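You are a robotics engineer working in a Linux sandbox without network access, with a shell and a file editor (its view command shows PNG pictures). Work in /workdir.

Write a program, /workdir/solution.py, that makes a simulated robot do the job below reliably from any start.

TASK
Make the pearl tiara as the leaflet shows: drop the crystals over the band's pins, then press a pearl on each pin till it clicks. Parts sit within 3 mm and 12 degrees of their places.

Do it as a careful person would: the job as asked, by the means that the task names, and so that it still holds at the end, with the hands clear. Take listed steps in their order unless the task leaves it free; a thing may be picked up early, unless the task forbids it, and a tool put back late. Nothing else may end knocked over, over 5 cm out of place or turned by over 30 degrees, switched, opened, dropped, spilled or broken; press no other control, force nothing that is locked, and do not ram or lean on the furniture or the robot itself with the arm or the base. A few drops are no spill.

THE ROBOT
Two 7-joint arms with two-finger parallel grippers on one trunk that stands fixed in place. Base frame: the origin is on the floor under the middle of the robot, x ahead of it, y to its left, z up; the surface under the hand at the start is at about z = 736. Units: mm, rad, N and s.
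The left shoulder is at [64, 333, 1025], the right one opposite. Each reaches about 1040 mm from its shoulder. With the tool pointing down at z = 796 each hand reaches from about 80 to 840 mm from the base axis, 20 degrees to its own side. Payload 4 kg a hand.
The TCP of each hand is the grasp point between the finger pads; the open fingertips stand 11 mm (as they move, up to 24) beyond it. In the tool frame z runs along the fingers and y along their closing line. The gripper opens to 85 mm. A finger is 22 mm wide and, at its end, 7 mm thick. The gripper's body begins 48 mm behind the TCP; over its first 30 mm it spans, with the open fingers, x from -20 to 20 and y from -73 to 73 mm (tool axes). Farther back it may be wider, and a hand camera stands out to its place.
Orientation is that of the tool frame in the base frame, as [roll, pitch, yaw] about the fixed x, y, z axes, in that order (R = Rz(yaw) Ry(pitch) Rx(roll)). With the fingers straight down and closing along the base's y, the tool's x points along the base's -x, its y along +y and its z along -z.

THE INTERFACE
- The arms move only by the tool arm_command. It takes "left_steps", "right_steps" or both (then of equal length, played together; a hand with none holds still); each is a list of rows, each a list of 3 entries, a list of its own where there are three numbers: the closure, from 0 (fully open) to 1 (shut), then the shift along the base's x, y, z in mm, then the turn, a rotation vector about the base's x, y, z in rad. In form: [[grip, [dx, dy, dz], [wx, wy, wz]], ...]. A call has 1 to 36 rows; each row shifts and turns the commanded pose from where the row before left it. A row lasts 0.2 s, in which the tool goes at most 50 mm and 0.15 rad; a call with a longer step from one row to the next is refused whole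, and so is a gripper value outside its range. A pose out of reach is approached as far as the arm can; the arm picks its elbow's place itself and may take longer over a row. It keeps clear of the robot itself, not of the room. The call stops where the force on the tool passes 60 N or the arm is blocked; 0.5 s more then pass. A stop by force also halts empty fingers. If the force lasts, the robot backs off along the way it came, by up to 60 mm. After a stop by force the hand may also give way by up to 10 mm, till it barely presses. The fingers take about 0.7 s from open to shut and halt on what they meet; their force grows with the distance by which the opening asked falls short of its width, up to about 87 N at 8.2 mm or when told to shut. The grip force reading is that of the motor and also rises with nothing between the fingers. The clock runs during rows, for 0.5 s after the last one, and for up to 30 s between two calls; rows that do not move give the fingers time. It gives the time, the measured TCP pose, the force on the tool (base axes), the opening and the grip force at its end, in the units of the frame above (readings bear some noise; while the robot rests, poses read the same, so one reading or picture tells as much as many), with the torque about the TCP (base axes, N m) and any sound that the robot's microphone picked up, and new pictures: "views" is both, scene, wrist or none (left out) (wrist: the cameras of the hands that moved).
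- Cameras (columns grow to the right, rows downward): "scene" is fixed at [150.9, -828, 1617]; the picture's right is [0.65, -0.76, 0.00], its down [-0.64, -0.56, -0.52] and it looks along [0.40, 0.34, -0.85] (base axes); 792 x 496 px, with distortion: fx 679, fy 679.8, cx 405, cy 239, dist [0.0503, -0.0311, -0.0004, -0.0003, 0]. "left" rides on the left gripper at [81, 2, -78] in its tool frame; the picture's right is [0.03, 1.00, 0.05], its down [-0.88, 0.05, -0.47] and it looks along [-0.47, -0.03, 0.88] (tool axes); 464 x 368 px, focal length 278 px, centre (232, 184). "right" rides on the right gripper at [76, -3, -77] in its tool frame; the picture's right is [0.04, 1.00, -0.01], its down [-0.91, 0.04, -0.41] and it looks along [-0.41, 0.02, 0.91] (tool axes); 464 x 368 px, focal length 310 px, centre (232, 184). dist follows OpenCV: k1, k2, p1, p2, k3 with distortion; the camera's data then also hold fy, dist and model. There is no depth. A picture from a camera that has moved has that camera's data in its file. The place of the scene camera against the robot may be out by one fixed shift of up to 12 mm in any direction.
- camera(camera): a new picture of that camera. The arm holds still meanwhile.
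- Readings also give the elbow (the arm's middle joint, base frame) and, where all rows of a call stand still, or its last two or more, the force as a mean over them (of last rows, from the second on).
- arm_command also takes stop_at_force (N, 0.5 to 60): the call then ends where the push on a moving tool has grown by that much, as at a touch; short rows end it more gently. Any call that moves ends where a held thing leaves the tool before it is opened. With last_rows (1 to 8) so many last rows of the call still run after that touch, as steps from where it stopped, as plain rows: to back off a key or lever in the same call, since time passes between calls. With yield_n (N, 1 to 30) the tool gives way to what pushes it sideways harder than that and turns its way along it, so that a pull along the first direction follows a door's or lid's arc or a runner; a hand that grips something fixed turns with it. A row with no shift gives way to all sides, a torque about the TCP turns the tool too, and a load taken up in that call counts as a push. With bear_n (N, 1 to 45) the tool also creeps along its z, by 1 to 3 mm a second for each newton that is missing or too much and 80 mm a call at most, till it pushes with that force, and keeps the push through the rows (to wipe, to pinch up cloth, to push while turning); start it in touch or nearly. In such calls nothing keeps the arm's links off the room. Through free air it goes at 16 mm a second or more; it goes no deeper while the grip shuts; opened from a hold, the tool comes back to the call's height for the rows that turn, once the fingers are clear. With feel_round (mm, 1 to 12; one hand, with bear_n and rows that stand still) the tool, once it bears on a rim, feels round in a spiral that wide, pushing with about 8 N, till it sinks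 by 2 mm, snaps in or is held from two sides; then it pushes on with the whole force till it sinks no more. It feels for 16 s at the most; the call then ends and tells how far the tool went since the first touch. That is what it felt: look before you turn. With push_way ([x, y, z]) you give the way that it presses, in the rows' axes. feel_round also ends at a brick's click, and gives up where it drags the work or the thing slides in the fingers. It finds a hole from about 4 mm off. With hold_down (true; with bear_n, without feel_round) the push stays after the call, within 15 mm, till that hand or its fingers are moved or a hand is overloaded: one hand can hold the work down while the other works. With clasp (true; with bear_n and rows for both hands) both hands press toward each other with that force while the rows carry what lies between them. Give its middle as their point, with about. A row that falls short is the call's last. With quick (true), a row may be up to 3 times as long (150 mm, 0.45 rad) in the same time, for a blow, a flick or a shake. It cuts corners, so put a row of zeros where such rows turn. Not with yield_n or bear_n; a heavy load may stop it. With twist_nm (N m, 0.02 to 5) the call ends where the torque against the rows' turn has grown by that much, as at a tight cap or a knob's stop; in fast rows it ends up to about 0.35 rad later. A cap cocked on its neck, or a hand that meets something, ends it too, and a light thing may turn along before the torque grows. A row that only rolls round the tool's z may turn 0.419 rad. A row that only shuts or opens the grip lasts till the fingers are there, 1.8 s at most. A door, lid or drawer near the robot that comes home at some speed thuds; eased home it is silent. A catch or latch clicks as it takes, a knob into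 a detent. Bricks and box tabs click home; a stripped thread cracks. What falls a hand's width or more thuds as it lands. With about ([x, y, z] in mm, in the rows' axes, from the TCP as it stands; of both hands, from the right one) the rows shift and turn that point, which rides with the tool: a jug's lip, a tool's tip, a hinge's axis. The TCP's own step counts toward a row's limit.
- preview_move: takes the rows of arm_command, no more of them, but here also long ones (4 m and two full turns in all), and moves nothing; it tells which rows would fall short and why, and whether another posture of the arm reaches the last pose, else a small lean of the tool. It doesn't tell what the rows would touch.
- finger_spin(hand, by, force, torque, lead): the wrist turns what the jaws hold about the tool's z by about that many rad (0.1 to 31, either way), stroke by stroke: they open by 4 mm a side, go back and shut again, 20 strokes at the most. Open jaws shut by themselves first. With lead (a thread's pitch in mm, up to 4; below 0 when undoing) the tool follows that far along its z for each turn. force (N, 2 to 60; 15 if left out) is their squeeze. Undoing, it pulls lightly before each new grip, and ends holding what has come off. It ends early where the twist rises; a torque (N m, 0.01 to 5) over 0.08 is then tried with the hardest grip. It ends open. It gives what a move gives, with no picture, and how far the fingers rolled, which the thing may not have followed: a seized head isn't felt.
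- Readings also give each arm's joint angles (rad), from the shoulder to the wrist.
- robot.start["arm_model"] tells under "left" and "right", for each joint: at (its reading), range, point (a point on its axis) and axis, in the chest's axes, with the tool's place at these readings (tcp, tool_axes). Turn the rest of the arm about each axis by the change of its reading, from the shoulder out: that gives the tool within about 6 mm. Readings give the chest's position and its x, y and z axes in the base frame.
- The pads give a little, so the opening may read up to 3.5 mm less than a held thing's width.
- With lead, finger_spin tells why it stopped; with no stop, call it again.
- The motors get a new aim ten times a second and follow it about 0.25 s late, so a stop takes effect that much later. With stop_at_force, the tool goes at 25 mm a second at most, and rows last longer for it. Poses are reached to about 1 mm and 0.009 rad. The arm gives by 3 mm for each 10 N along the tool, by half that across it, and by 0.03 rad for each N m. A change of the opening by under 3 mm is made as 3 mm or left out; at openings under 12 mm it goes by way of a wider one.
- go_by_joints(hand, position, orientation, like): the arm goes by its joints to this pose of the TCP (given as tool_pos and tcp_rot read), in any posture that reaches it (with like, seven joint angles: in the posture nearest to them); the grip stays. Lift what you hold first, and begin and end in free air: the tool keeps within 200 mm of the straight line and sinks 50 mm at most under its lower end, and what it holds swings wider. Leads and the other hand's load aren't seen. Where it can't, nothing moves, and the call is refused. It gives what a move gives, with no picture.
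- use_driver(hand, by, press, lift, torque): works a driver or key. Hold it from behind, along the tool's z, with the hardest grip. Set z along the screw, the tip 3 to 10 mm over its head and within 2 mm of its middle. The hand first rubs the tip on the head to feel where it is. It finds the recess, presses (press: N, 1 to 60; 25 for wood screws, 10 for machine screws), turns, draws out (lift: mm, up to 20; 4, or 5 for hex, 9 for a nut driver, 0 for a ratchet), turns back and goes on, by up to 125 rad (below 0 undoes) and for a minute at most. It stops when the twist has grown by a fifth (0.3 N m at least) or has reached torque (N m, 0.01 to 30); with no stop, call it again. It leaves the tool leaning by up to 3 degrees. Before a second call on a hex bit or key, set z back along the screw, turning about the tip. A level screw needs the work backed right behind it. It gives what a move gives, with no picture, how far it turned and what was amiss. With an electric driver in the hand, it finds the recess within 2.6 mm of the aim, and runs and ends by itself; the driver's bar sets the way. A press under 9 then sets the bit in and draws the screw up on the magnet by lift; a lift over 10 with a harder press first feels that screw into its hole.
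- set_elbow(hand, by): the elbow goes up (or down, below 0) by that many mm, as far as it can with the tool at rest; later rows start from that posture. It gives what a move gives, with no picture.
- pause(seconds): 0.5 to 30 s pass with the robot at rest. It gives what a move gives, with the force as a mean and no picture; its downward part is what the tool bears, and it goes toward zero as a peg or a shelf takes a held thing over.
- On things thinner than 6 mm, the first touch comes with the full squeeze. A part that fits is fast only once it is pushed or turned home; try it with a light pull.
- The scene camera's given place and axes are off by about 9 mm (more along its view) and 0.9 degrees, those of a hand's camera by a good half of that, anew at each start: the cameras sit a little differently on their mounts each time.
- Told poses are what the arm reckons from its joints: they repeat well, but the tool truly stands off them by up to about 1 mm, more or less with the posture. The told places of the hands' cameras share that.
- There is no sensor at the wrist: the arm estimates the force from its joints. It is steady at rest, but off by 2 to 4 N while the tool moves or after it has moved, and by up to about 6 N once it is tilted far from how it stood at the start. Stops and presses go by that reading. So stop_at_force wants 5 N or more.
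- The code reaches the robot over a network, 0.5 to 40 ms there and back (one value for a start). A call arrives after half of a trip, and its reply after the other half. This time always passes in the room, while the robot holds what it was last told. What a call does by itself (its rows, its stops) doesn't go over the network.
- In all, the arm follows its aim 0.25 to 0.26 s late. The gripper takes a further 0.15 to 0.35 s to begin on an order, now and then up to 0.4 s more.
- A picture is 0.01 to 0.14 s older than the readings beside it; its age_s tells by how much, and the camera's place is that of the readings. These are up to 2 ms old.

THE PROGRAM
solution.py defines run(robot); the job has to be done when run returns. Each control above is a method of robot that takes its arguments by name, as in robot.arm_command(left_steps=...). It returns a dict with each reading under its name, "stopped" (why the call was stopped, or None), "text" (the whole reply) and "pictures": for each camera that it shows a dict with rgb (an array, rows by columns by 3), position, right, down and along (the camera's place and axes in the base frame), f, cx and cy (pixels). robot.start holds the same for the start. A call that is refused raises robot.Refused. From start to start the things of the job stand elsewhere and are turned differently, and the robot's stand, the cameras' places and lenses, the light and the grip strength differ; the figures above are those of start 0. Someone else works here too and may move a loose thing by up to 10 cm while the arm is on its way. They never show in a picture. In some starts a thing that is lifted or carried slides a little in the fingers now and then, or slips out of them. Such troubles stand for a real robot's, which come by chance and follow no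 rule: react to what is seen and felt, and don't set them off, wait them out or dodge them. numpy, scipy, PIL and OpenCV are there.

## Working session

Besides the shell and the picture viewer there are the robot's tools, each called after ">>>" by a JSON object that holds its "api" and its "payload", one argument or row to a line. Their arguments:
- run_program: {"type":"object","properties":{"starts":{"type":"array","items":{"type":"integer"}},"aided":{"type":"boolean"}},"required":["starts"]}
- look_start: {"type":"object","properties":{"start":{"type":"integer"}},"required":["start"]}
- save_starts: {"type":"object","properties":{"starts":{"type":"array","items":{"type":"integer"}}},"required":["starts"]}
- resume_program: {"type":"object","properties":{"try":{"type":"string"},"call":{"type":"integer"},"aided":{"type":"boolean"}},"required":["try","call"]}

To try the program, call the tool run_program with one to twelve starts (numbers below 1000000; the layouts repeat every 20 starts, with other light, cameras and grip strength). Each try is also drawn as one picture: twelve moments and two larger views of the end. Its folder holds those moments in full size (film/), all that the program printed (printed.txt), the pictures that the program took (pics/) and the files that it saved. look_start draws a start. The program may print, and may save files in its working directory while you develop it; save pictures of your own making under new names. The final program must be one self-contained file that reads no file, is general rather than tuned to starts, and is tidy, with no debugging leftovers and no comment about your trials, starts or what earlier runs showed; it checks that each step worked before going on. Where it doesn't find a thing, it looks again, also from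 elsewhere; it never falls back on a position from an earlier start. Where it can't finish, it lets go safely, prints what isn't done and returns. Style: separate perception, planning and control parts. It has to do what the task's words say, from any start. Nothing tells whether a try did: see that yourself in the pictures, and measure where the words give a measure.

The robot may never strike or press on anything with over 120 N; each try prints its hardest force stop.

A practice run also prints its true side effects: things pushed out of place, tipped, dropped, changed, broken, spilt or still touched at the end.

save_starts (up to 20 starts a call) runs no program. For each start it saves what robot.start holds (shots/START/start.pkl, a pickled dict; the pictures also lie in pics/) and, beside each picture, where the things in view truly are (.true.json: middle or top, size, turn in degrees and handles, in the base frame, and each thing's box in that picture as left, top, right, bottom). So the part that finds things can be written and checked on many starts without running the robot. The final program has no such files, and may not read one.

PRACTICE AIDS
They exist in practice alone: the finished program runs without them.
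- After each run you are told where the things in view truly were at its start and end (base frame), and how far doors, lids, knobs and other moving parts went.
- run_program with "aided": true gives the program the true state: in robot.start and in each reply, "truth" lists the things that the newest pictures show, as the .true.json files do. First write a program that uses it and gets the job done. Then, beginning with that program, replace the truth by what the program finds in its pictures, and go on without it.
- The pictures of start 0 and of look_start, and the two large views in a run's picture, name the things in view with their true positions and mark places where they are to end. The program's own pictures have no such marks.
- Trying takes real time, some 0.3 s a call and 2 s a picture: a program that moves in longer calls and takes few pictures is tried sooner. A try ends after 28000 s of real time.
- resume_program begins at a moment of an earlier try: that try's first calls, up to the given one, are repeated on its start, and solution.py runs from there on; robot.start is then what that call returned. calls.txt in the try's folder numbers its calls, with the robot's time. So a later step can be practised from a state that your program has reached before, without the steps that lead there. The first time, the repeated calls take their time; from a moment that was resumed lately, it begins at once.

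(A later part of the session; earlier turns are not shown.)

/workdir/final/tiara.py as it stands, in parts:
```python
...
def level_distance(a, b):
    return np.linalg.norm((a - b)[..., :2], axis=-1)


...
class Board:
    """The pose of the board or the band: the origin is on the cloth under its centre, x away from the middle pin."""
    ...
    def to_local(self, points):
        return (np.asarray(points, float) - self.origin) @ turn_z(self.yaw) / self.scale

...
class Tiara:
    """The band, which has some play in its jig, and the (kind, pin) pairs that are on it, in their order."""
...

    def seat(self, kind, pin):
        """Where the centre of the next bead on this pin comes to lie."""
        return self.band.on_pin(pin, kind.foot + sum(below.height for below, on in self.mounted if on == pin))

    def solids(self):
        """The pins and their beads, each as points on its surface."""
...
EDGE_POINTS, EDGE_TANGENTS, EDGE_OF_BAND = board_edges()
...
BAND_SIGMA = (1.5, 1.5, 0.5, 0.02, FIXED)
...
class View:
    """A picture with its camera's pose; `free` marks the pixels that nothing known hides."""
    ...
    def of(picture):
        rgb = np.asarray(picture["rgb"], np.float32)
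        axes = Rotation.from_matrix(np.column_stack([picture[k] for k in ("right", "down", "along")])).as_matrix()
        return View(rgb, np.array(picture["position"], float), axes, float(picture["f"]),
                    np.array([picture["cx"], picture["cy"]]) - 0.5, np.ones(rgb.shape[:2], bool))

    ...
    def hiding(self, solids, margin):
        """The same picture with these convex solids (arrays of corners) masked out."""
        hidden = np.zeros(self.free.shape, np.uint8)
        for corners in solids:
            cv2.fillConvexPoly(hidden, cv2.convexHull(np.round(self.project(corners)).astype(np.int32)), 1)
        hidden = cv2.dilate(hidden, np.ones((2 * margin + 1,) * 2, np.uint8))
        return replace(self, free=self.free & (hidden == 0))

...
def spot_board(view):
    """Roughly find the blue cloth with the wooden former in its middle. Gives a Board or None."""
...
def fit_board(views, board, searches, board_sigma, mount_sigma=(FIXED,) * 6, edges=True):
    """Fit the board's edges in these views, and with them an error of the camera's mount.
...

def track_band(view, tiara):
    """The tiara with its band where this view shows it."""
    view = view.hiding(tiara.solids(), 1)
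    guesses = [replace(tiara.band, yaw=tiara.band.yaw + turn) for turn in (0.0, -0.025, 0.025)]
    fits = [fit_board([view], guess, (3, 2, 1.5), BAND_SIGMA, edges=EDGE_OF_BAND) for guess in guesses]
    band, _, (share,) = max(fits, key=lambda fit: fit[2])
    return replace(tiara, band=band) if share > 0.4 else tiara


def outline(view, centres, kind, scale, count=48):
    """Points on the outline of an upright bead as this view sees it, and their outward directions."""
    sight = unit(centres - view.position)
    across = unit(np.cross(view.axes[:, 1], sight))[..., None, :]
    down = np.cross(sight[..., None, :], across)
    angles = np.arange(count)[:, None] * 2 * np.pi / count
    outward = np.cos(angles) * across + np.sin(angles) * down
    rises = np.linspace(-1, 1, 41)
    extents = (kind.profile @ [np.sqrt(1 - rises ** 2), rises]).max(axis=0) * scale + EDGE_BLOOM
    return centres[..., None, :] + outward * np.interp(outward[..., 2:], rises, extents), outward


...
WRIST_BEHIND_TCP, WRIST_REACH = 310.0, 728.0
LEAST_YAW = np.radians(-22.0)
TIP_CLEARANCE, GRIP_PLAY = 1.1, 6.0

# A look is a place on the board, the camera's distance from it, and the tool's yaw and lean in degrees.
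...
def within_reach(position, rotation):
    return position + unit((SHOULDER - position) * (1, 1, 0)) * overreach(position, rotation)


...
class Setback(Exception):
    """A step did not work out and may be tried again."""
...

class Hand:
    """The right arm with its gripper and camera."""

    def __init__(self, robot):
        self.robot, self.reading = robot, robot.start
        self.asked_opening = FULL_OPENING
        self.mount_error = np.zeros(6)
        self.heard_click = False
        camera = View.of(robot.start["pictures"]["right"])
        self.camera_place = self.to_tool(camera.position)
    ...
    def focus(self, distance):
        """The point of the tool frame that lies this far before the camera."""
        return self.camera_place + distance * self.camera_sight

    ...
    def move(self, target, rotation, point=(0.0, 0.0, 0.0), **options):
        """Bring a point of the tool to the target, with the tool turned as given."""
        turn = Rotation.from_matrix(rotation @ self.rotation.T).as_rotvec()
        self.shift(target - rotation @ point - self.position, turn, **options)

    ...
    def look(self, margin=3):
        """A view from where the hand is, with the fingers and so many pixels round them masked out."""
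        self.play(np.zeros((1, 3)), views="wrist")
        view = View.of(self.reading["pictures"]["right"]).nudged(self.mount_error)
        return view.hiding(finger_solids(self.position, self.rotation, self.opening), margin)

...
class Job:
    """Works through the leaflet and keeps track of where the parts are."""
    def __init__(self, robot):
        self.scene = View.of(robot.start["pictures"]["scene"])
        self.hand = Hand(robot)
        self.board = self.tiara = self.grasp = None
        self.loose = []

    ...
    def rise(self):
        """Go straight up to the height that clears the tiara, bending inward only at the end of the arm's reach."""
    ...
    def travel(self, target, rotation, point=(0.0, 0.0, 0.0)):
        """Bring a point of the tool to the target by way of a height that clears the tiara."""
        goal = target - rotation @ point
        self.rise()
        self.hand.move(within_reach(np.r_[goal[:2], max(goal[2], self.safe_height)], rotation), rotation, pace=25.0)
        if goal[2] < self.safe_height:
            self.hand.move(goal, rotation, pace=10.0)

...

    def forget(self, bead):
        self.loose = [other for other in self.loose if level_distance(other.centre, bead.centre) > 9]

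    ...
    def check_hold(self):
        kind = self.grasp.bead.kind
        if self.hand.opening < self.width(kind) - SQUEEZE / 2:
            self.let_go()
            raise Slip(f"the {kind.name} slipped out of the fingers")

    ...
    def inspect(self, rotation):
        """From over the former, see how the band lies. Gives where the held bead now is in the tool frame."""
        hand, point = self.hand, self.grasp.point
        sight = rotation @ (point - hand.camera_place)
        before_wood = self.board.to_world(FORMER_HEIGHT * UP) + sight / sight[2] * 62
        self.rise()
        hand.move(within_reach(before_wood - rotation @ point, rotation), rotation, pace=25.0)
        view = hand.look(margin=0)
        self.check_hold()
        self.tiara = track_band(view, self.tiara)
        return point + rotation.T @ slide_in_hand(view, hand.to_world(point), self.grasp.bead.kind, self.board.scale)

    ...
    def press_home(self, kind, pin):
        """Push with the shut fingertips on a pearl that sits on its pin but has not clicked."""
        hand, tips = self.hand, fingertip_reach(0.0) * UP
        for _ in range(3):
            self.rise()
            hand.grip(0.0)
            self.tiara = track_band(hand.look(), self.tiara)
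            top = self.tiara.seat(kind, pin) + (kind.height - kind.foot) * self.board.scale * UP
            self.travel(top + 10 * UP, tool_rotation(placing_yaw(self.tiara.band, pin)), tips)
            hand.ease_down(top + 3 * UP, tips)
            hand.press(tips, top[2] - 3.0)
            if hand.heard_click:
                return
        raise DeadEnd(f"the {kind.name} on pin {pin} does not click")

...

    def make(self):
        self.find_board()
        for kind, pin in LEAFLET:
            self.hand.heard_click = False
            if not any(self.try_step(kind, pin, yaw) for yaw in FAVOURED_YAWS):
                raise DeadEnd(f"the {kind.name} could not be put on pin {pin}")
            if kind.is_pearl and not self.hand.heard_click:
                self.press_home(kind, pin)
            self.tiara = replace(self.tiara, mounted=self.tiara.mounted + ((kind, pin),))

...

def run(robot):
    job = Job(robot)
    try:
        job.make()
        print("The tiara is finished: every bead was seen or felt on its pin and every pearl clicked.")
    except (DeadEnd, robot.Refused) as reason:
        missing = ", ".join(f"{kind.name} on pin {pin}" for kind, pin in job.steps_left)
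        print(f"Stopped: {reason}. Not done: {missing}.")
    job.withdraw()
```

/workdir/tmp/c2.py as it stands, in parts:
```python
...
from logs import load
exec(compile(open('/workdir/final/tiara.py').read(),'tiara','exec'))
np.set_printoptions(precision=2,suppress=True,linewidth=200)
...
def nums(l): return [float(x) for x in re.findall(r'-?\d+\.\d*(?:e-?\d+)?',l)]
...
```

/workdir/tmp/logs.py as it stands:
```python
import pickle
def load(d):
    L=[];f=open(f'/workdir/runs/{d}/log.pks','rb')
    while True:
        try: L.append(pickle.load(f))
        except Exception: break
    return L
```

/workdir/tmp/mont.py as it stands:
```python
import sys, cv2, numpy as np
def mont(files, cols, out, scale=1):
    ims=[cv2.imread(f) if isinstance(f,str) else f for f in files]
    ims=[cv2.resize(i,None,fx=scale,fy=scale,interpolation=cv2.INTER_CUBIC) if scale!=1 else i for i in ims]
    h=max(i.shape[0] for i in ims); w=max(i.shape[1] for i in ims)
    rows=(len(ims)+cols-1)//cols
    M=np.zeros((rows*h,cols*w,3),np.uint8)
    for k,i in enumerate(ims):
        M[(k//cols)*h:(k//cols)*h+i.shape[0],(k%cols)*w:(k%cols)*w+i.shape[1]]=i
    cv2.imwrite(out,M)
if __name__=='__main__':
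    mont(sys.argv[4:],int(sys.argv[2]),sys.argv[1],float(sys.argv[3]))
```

View /workdir/tmp/a.png

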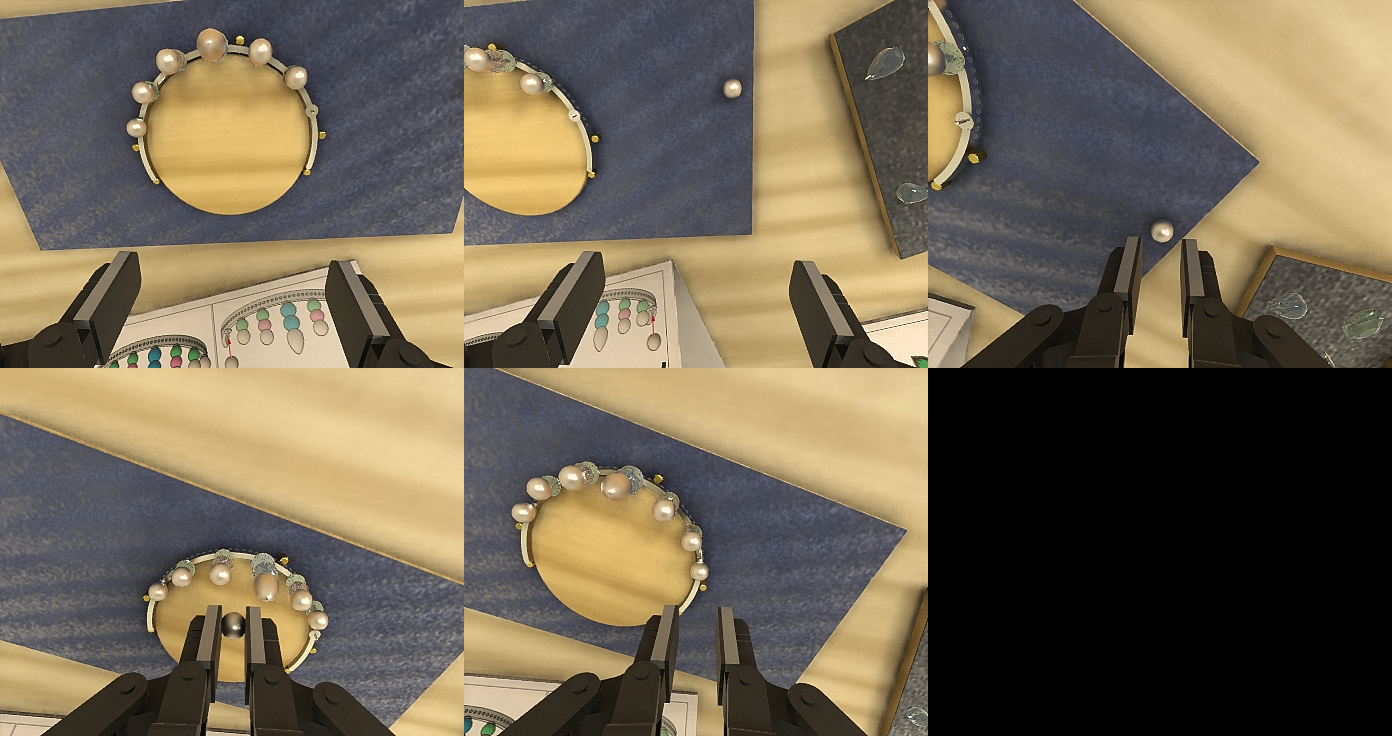

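```bash
cd /workdir && cat > tmp/d6.py <<'EOF'
exec(open('/workdir/tmp/c2.py').read())
ims=[]
for s in range(20):
    f=f'/workdir/shots/{s}/start.pkl'
    if not os.path.exists(f): continue
    o=pickle.load(open(f,'rb'));b=spot_board(View.of(o['pictures']['scene']))
    print(s,np.array(o['left_tool_pos']).round(),np.array(o['right_tool_pos']).round(),b.origin[:2] if b else None)
    ims.append(cv2.resize(o['pictures']['left']['rgb'][...,::-1],None,fx=.55,fy=.55))
mont(ims,5,'/workdir/tmp/a.png')
L=load('013_start15');print([l for l in L[716][3]['text'].split('\n') if 'reach' in l]);print(L[715][3]['right_tool_pos'],L[716][2],L[717][3]['right_tool_pos'],L[717][2])
EOF
python tmp/d6.py; grep -l "other arm\|out of reach" runs/0*/out.txt; grep -h "out of reach" runs/00[89]*/out.txt runs/01[01]*/out.txt | cut -c1-200 | head
```

```text
0 [ 376.  -14. 1020.] [ 437. -513. 1062.] [ 545. -540.]
1 [ 376.   -5. 1046.] [ 435. -527. 1081.] [ 650. -465.]
2 [ 455.  -67. 1097.] [ 462. -483. 1066.] [ 660. -445.]
3 [ 376.    0. 1006.] [ 300. -453. 1084.] [ 720. -415.]
4 [ 456.  -63. 1097.] [ 519. -545.  988.] [ 600. -500.]
5 [ 451.  -90. 1085.] [ 438. -602. 1070.] [ 605. -500.]
6 [ 374.  -35. 1029.] [ 358. -530. 1007.] [ 525. -500.]
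7 [ 543.   -7. 1080.] [ 464. -498. 1097.] [ 595. -510.]
8 [ 373.  -45. 1018.] [ 449. -493. 1033.] [ 580. -500.]
9 [376. -14. 999.] [ 411. -423. 1084.] [ 610. -475.]
10 [ 452.  -86. 1083.] [ 399. -549. 1071.] [ 705. -440.]
11 [ 454.  -76. 1094.] [ 385. -429. 1052.] [ 680. -400.]
12 [ 542.  -44. 1062.] [ 415. -509. 1106.] [ 550. -510.]
13 [ 375.   -2. 1042.] [ 467. -590. 1045.] [ 730. -455.]
14 [ 543.   -6. 1066.] [ 426. -586.  999.] [ 565. -490.]
15 [ 452.  -84. 1052.] [ 430. -599. 1042.] [ 720. -405.]
16 [ 453.  -79. 1091.] [ 454. -469. 1092.] [ 650. -435.]
17 [ 373.  -48. 1058.] [ 434. -514. 1089.] [ 715. -405.]
18 [ 454.  -74. 1095.] [ 450. -563.  992.] [615. -75.]
19 [ 375.  -28. 1020.] [ 443. -574. 1075.] [ 550. -505.]
['right hand out of reach, approached as far as the arm can: row 2 (row 2: the arm would meet the other arm; short by 13.0 mm and 0.122 rad)']
[762.2, -260.9, 868.6] {'right_steps': [[0.7793937767118212, [-11.9, 3.1, -3.1], [0.0005703158244053709, 0.00022484862324010992, 0.12498301712498612]], [0.7793937767118212, [-11.999999999999998, 3.1, -3.1], [0.0005703158244053709, 0.00022484862324010992, 0.12498301712498612]], [0.7793937767118212, [-11.899999999999999, 2.999999999999999, -3.1000000000000005], [0.0005703158244053709, 0.00022484862324010992, 0.12498301712498612]], [0.7793937767118212, [-11.900000000000006, 3.1000000000000014, -3.0], [0.0005703158244053709, 0.00022484862324010992, 0.12498301712498612]], [0.7793937767118212, [-11.899999999999999, 3.0999999999999996, -3.0999999999999996], [0.0005703158244053709, 0.00022484862324010992, 0.12498301712498612]], [0.7793937767118212, [-11.999999999999993, 3.0999999999999996, -3.0999999999999996], [0.0005703158244053709, 0.00022484862324010992, 0.12498301712498612]]]} [690.8, -242.0, 805.4] {'right_steps':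 [[0.7793937767118212, [-6.6, 1.7, -6.8], [-3.519622935775053e-05, 0.00023294415799223823, 0.06943325420443312]], [0.7793937767118212, [-6.700000000000001, 1.7, -6.8], [-3.519622935775053e-05, 0.00023294415799223823, 0.06943325420443312]], [0.7793937767118212, [-6.599999999999998, 1.6999999999999997, -6.799999999999999], [-3.519622935775053e-05, 0.00023294415799223823, 0.06943325420443312]], [0.7793937767118212, [-6.600000000000001, 1.6000000000000005, -6.700000000000003], [-3.519622935775053e-05, 0.00023294415799223823, 0.06943325420443312]], [0.7793937767118212, [-6.600000000000001, 1.7000000000000002, -6.799999999999997], [-3.519622935775053e-05, 0.00023294415799223823, 0.06943325420443312]], [0.7793937767118212, [-6.699999999999996, 1.6999999999999993, -6.800000000000004], [-3.519622935775053e-05, 0.00023294415799223823, 0.06943325420443312]], [0.7793937767118212, [-6.600000000000001, 1.700000000000001, -6.799999999999997], [-3.519622935775053e-05, 0.00023294415799223823, 0.06943325420443312]], [0.7793937767118212, [-6.600000000000001, 1.6999999999999993, -6.799999999999997], [-3.519622935775053e-05, 0.00023294415799223823, 0.06943325420443312]], [0.7793937767118212, [-6.700000000000003, 1.6999999999999993, -6.800000000000004], [-3.519622935775053e-05, 0.00023294415799223823, 0.06943325420443312]]]}
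runs/009_start13/out.txt
runs/011_start1150/out.txt
runs/012_start15/out.txt
runs/013_start15/out.txt
[3]    ## ['right hand out of reach, approached as far as the arm can: row 4 (row 4: the arm would meet the other arm; sho']
[107]    ## ['right hand out of reach, approached as far as the arm can: row 12 (row 12: joint 4 at its end (1 is at the sho']
[145]    ## ['right hand out of reach, approached as far as the arm can: row 10 (row 10: joint 4 at its end (1 is at the sho']
[157]    ## ['right hand out of reach, approached as far as the arm can: row 13 (row 13: joint 4 at its end (1 is at the sho']
```

View /workdir/tmp/a.png

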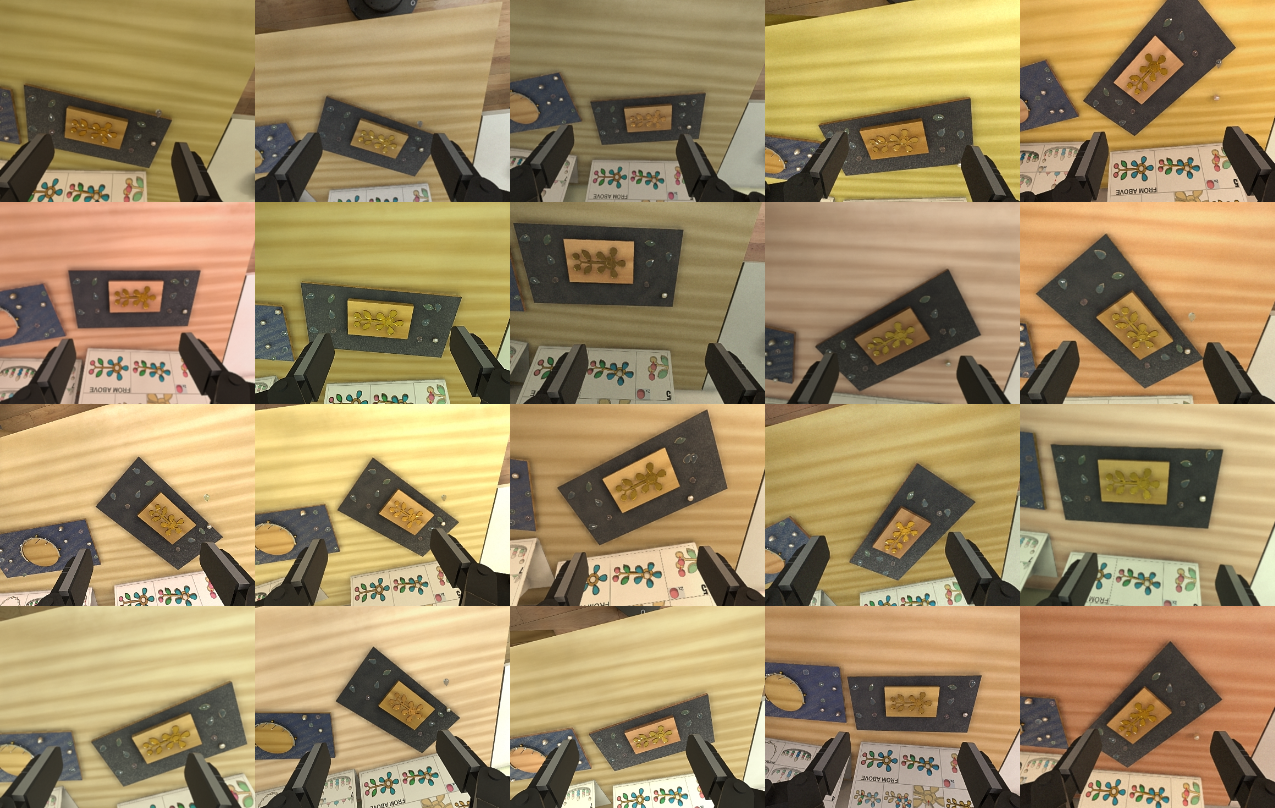

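>>> {"api": "save_starts", "payload": {
  "starts": [24,27,29,31,32,34,36,37,39,140,241,342,443,544,645,746,847,948,1049,1150]
}}

```text
shots/24: start.pkl, pics/000_scene.true.json, pics/000_right.true.json, pics/000_left.true.json
shots/27: start.pkl, pics/000_scene.true.json, pics/000_right.true.json, pics/000_left.true.json
shots/29: start.pkl, pics/000_scene.true.json, pics/000_right.true.json, pics/000_left.true.json
shots/31: start.pkl, pics/000_scene.true.json, pics/000_right.true.json, pics/000_left.true.json
shots/32: start.pkl, pics/000_scene.true.json, pics/000_right.true.json, pics/000_left.true.json
shots/34: start.pkl, pics/000_scene.true.json, pics/000_right.true.json, pics/000_left.true.json
shots/36: start.pkl, pics/000_scene.true.json, pics/000_right.true.json, pics/000_left.true.json
shots/37: start.pkl, pics/000_scene.true.json, pics/000_right.true.json, pics/000_left.true.json
shots/39: start.pkl, pics/000_scene.true.json, pics/000_right.true.json, pics/000_left.true.json
shots/140: start.pkl, pics/000_scene.true.json, pics/000_right.true.json, pics/000_left.true.json
shots/241: start.pkl, pics/000_scene.true.json, pics/000_right.true.json, pics/000_left.true.json
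shots/342: start.pkl, pics/000_scene.true.json, pics/000_right.true.json, pics/000_left.true.json
shots/443: start.pkl, pics/000_scene.true.json, pics/000_right.true.json, pics/000_left.true.json
shots/544: start.pkl, pics/000_scene.true.json, pics/000_right.true.json, pics/000_left.true.json
shots/645: start.pkl, pics/000_scene.true.json, pics/000_right.true.json, pics/000_left.true.json
shots/746: start.pkl, pics/000_scene.true.json, pics/000_right.true.json, pics/000_left.true.json
shots/847: start.pkl, pics/000_scene.true.json, pics/000_right.true.json, pics/000_left.true.json
shots/948: start.pkl, pics/000_scene.true.json, pics/000_right.true.json, pics/000_left.true.json
shots/1049: start.pkl, pics/000_scene.true.json, pics/000_right.true.json, pics/000_left.true.json
shots/1150: start.pkl, pics/000_scene.true.json, pics/000_right.true.json, pics/000_left.true.json
```

```bash
cd /workdir && cat > tmp/d7.py <<'EOF'
exec(open('/workdir/tmp/c2.py').read())
for d in sorted(os.listdir('runs')):
    if not '008'<=d[:3]<='011': continue
    s=d.split('start')[1];T={}
    for f in glob.glob(f'shots/{s}/pics/*.true.json'):
        J=json.load(open(f));J=J if isinstance(J,list) else J.get('things',J.get('truth'))
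        for t in J:
            if 'tiara' in t['name'] and 'band' not in t['name']: T[tuple(t.get('centre',t.get('middle')))]=t['name']
    if not T: continue
    lines=[l for l in open(f'runs/{d}/out.txt')];c=nums([l for l in lines if ' calib' in l][-1]);b=Board(np.array(c[:3]),c[3],c[4])
    picks=[]
    for l in lines:
        if ' pick ' in l: pk=l
        if ' close ' in l: picks.append((pk.split()[2],np.array(nums(pk)[:3])))
    A=np.array(list(T));new=[(k,b.to_local(p)[:2].round()) for k,p in picks if level_distance(A,p).min()>5]
    old=[(T[t][:5],b.to_local(t)[:2].round()) for t in T if min(level_distance(np.array(t),p) for k,p in picks)>5]
    if old: print(d,len(T),old,'->',new)
EOF
python tmp/d7.py
```

```text
010_start37 15 [('round', array([-68., 176.]))] -> [('round', array([  0., 169.]))]
010_start39 15 [('round', array([-29., 149.]))] -> [('round', array([-44.,  93.]))]
011_start948 15 [('tiara', array([-59., 140.]))] -> [('drop', array([-53.,  79.]))]
```

```bash
cd /workdir && python - <<'EOF'
p='final/tiara.py';s=open(p).read()
def sub(a,b):
    global s
    assert s.count(a)==1,(s.count(a),a)
    s=s.replace(a,b)
sub('''    def seat(self, kind, pin):''','''    def plus(self, kind, pin):
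        return Tiara(self.band, self.mounted + ((kind, pin),))

    def seat(self, kind, pin):''')
a=s.index('def track_band');b=s.index('def outline(')
s=s[:a]+'''def track_band(view, tiara):
    """The band's pose as this view shows it; of fits that are about as good, the one that has turned least."""
    view, known = view.hiding(tiara.solids(), 1), tiara.band
    guesses = [replace(known, yaw=known.yaw + turn) for turn in (0.0, -0.025, 0.025)]
    fits = [fit_board([view], guess, (3, 2, 1.5), BAND_SIGMA, edges=EDGE_OF_BAND) for guess in guesses]
    scores = [share - 1.5 * abs(band.yaw - known.yaw) for band, _, (share,) in fits]
    return fits[np.argmax(scores)][0] if max(scores) > 0.4 else known


'''+s[b:]
sub('''    def forget(self, bead):''','''    def note_band(self, view, expected):
        """Bring the band's pose up to date with this view of the expected tiara."""
        self.tiara = replace(self.tiara, band=track_band(view, expected))

    def forget(self, bead):''')
sub('''        self.check_hold()
        self.tiara = track_band(view, self.tiara)
''','''        self.check_hold()
        self.note_band(view, self.tiara)
''')
sub('''        self.tiara = track_band(view, self.tiara)
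''','''        self.note_band(view, self.tiara.plus(kind, pin))
''')
sub('''            self.tiara = track_band(hand.look(), self.tiara)
''','''            self.note_band(hand.look(), self.tiara.plus(kind, pin))
''')
sub('''replace(self.tiara, mounted=self.tiara.mounted + ((kind, pin),))''','''self.tiara.plus(kind, pin)''')
sub('''        self.rise()
        self.hand.move(within_reach(np.r_[goal[:2], max(goal[2], self.safe_height)], rotation), rotation, pace=25.0)
        if goal[2] < self.safe_height:
            self.hand.move''','''        above = within_reach(np.r_[goal[:2], max(goal[2], self.safe_height)], rotation)
        self.rise()
        self.hand.move(above, rotation, pace=25.0)
        if goal[2] < self.safe_height:
            if level_distance(self.hand.position, above) > 25:
                raise Setback("the arm did not get to its place")
            self.hand.move''')
sub('''LEAST_YAW = np.radians(-22.0)
''','''LEAST_YAW = np.radians(-22.0)
LEFT_HAND_REST = np.array([380.0, 130.0, 1100.0])
''')
sub('''class Hand:
''','''def rest_left_hand(robot):
    """Take the idle hand out of the working arm's way."""
    way = LEFT_HAND_REST - robot.start["left_tool_pos"]
    count = int(np.linalg.norm(way) // 30) + 1
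    robot.arm_command(left_steps=[[0.0, (way / count).tolist(), [0.0, 0.0, 0.0]]] * count)


class Hand:
''')
sub('''    def make(self):
''','''    def make(self):
        rest_left_hand(self.robot)
''')
sub('''        self.scene = View.of(robot.start["pictures"]["scene"])
        self.hand = Hand(robot)
''','''        self.robot, self.hand = robot, Hand(robot)
        self.scene = View.of(robot.start["pictures"]["scene"])
''')
s=s[:s.index('def run(robot):')]+'''def run(robot):
    job = Job(robot)
    for stage in (job.make, job.withdraw):
        try:
            stage()
        except (Setback, DeadEnd, robot.Refused) as reason:
            print(f"Stopped: {reason}.")
    if job.steps_left:
        print("Not done: " + ", ".join(f"{kind.name} on pin {pin}" for kind, pin in job.steps_left) + ".")
    else:
        print("The tiara is finished: every bead was seen or felt on its pin and every pearl clicked.")
'''
open(p,'w').write(s)
EOF
cp final/tiara.py solution.py; python -m py_compile solution.py && awk 'length>120' solution.py; python - <<'EOF'
exec(open('/workdir/final/tiara.py').read())
import pickle
for s in (0,342):
    class R: start=pickle.load(open(f'/workdir/shots/{s}/start.pkl','rb'))
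    h=Hand(R);print(h.focus(210),h.camera_place)
EOF
```

```text
[ -9.42362923   1.47611443 115.43196646] [ 75.54838666  -3.3145314  -76.54929885]
[-22.15652864  -7.93200627 106.2634702 ] [ 76.09811989  -4.58400044 -79.30273065]
```

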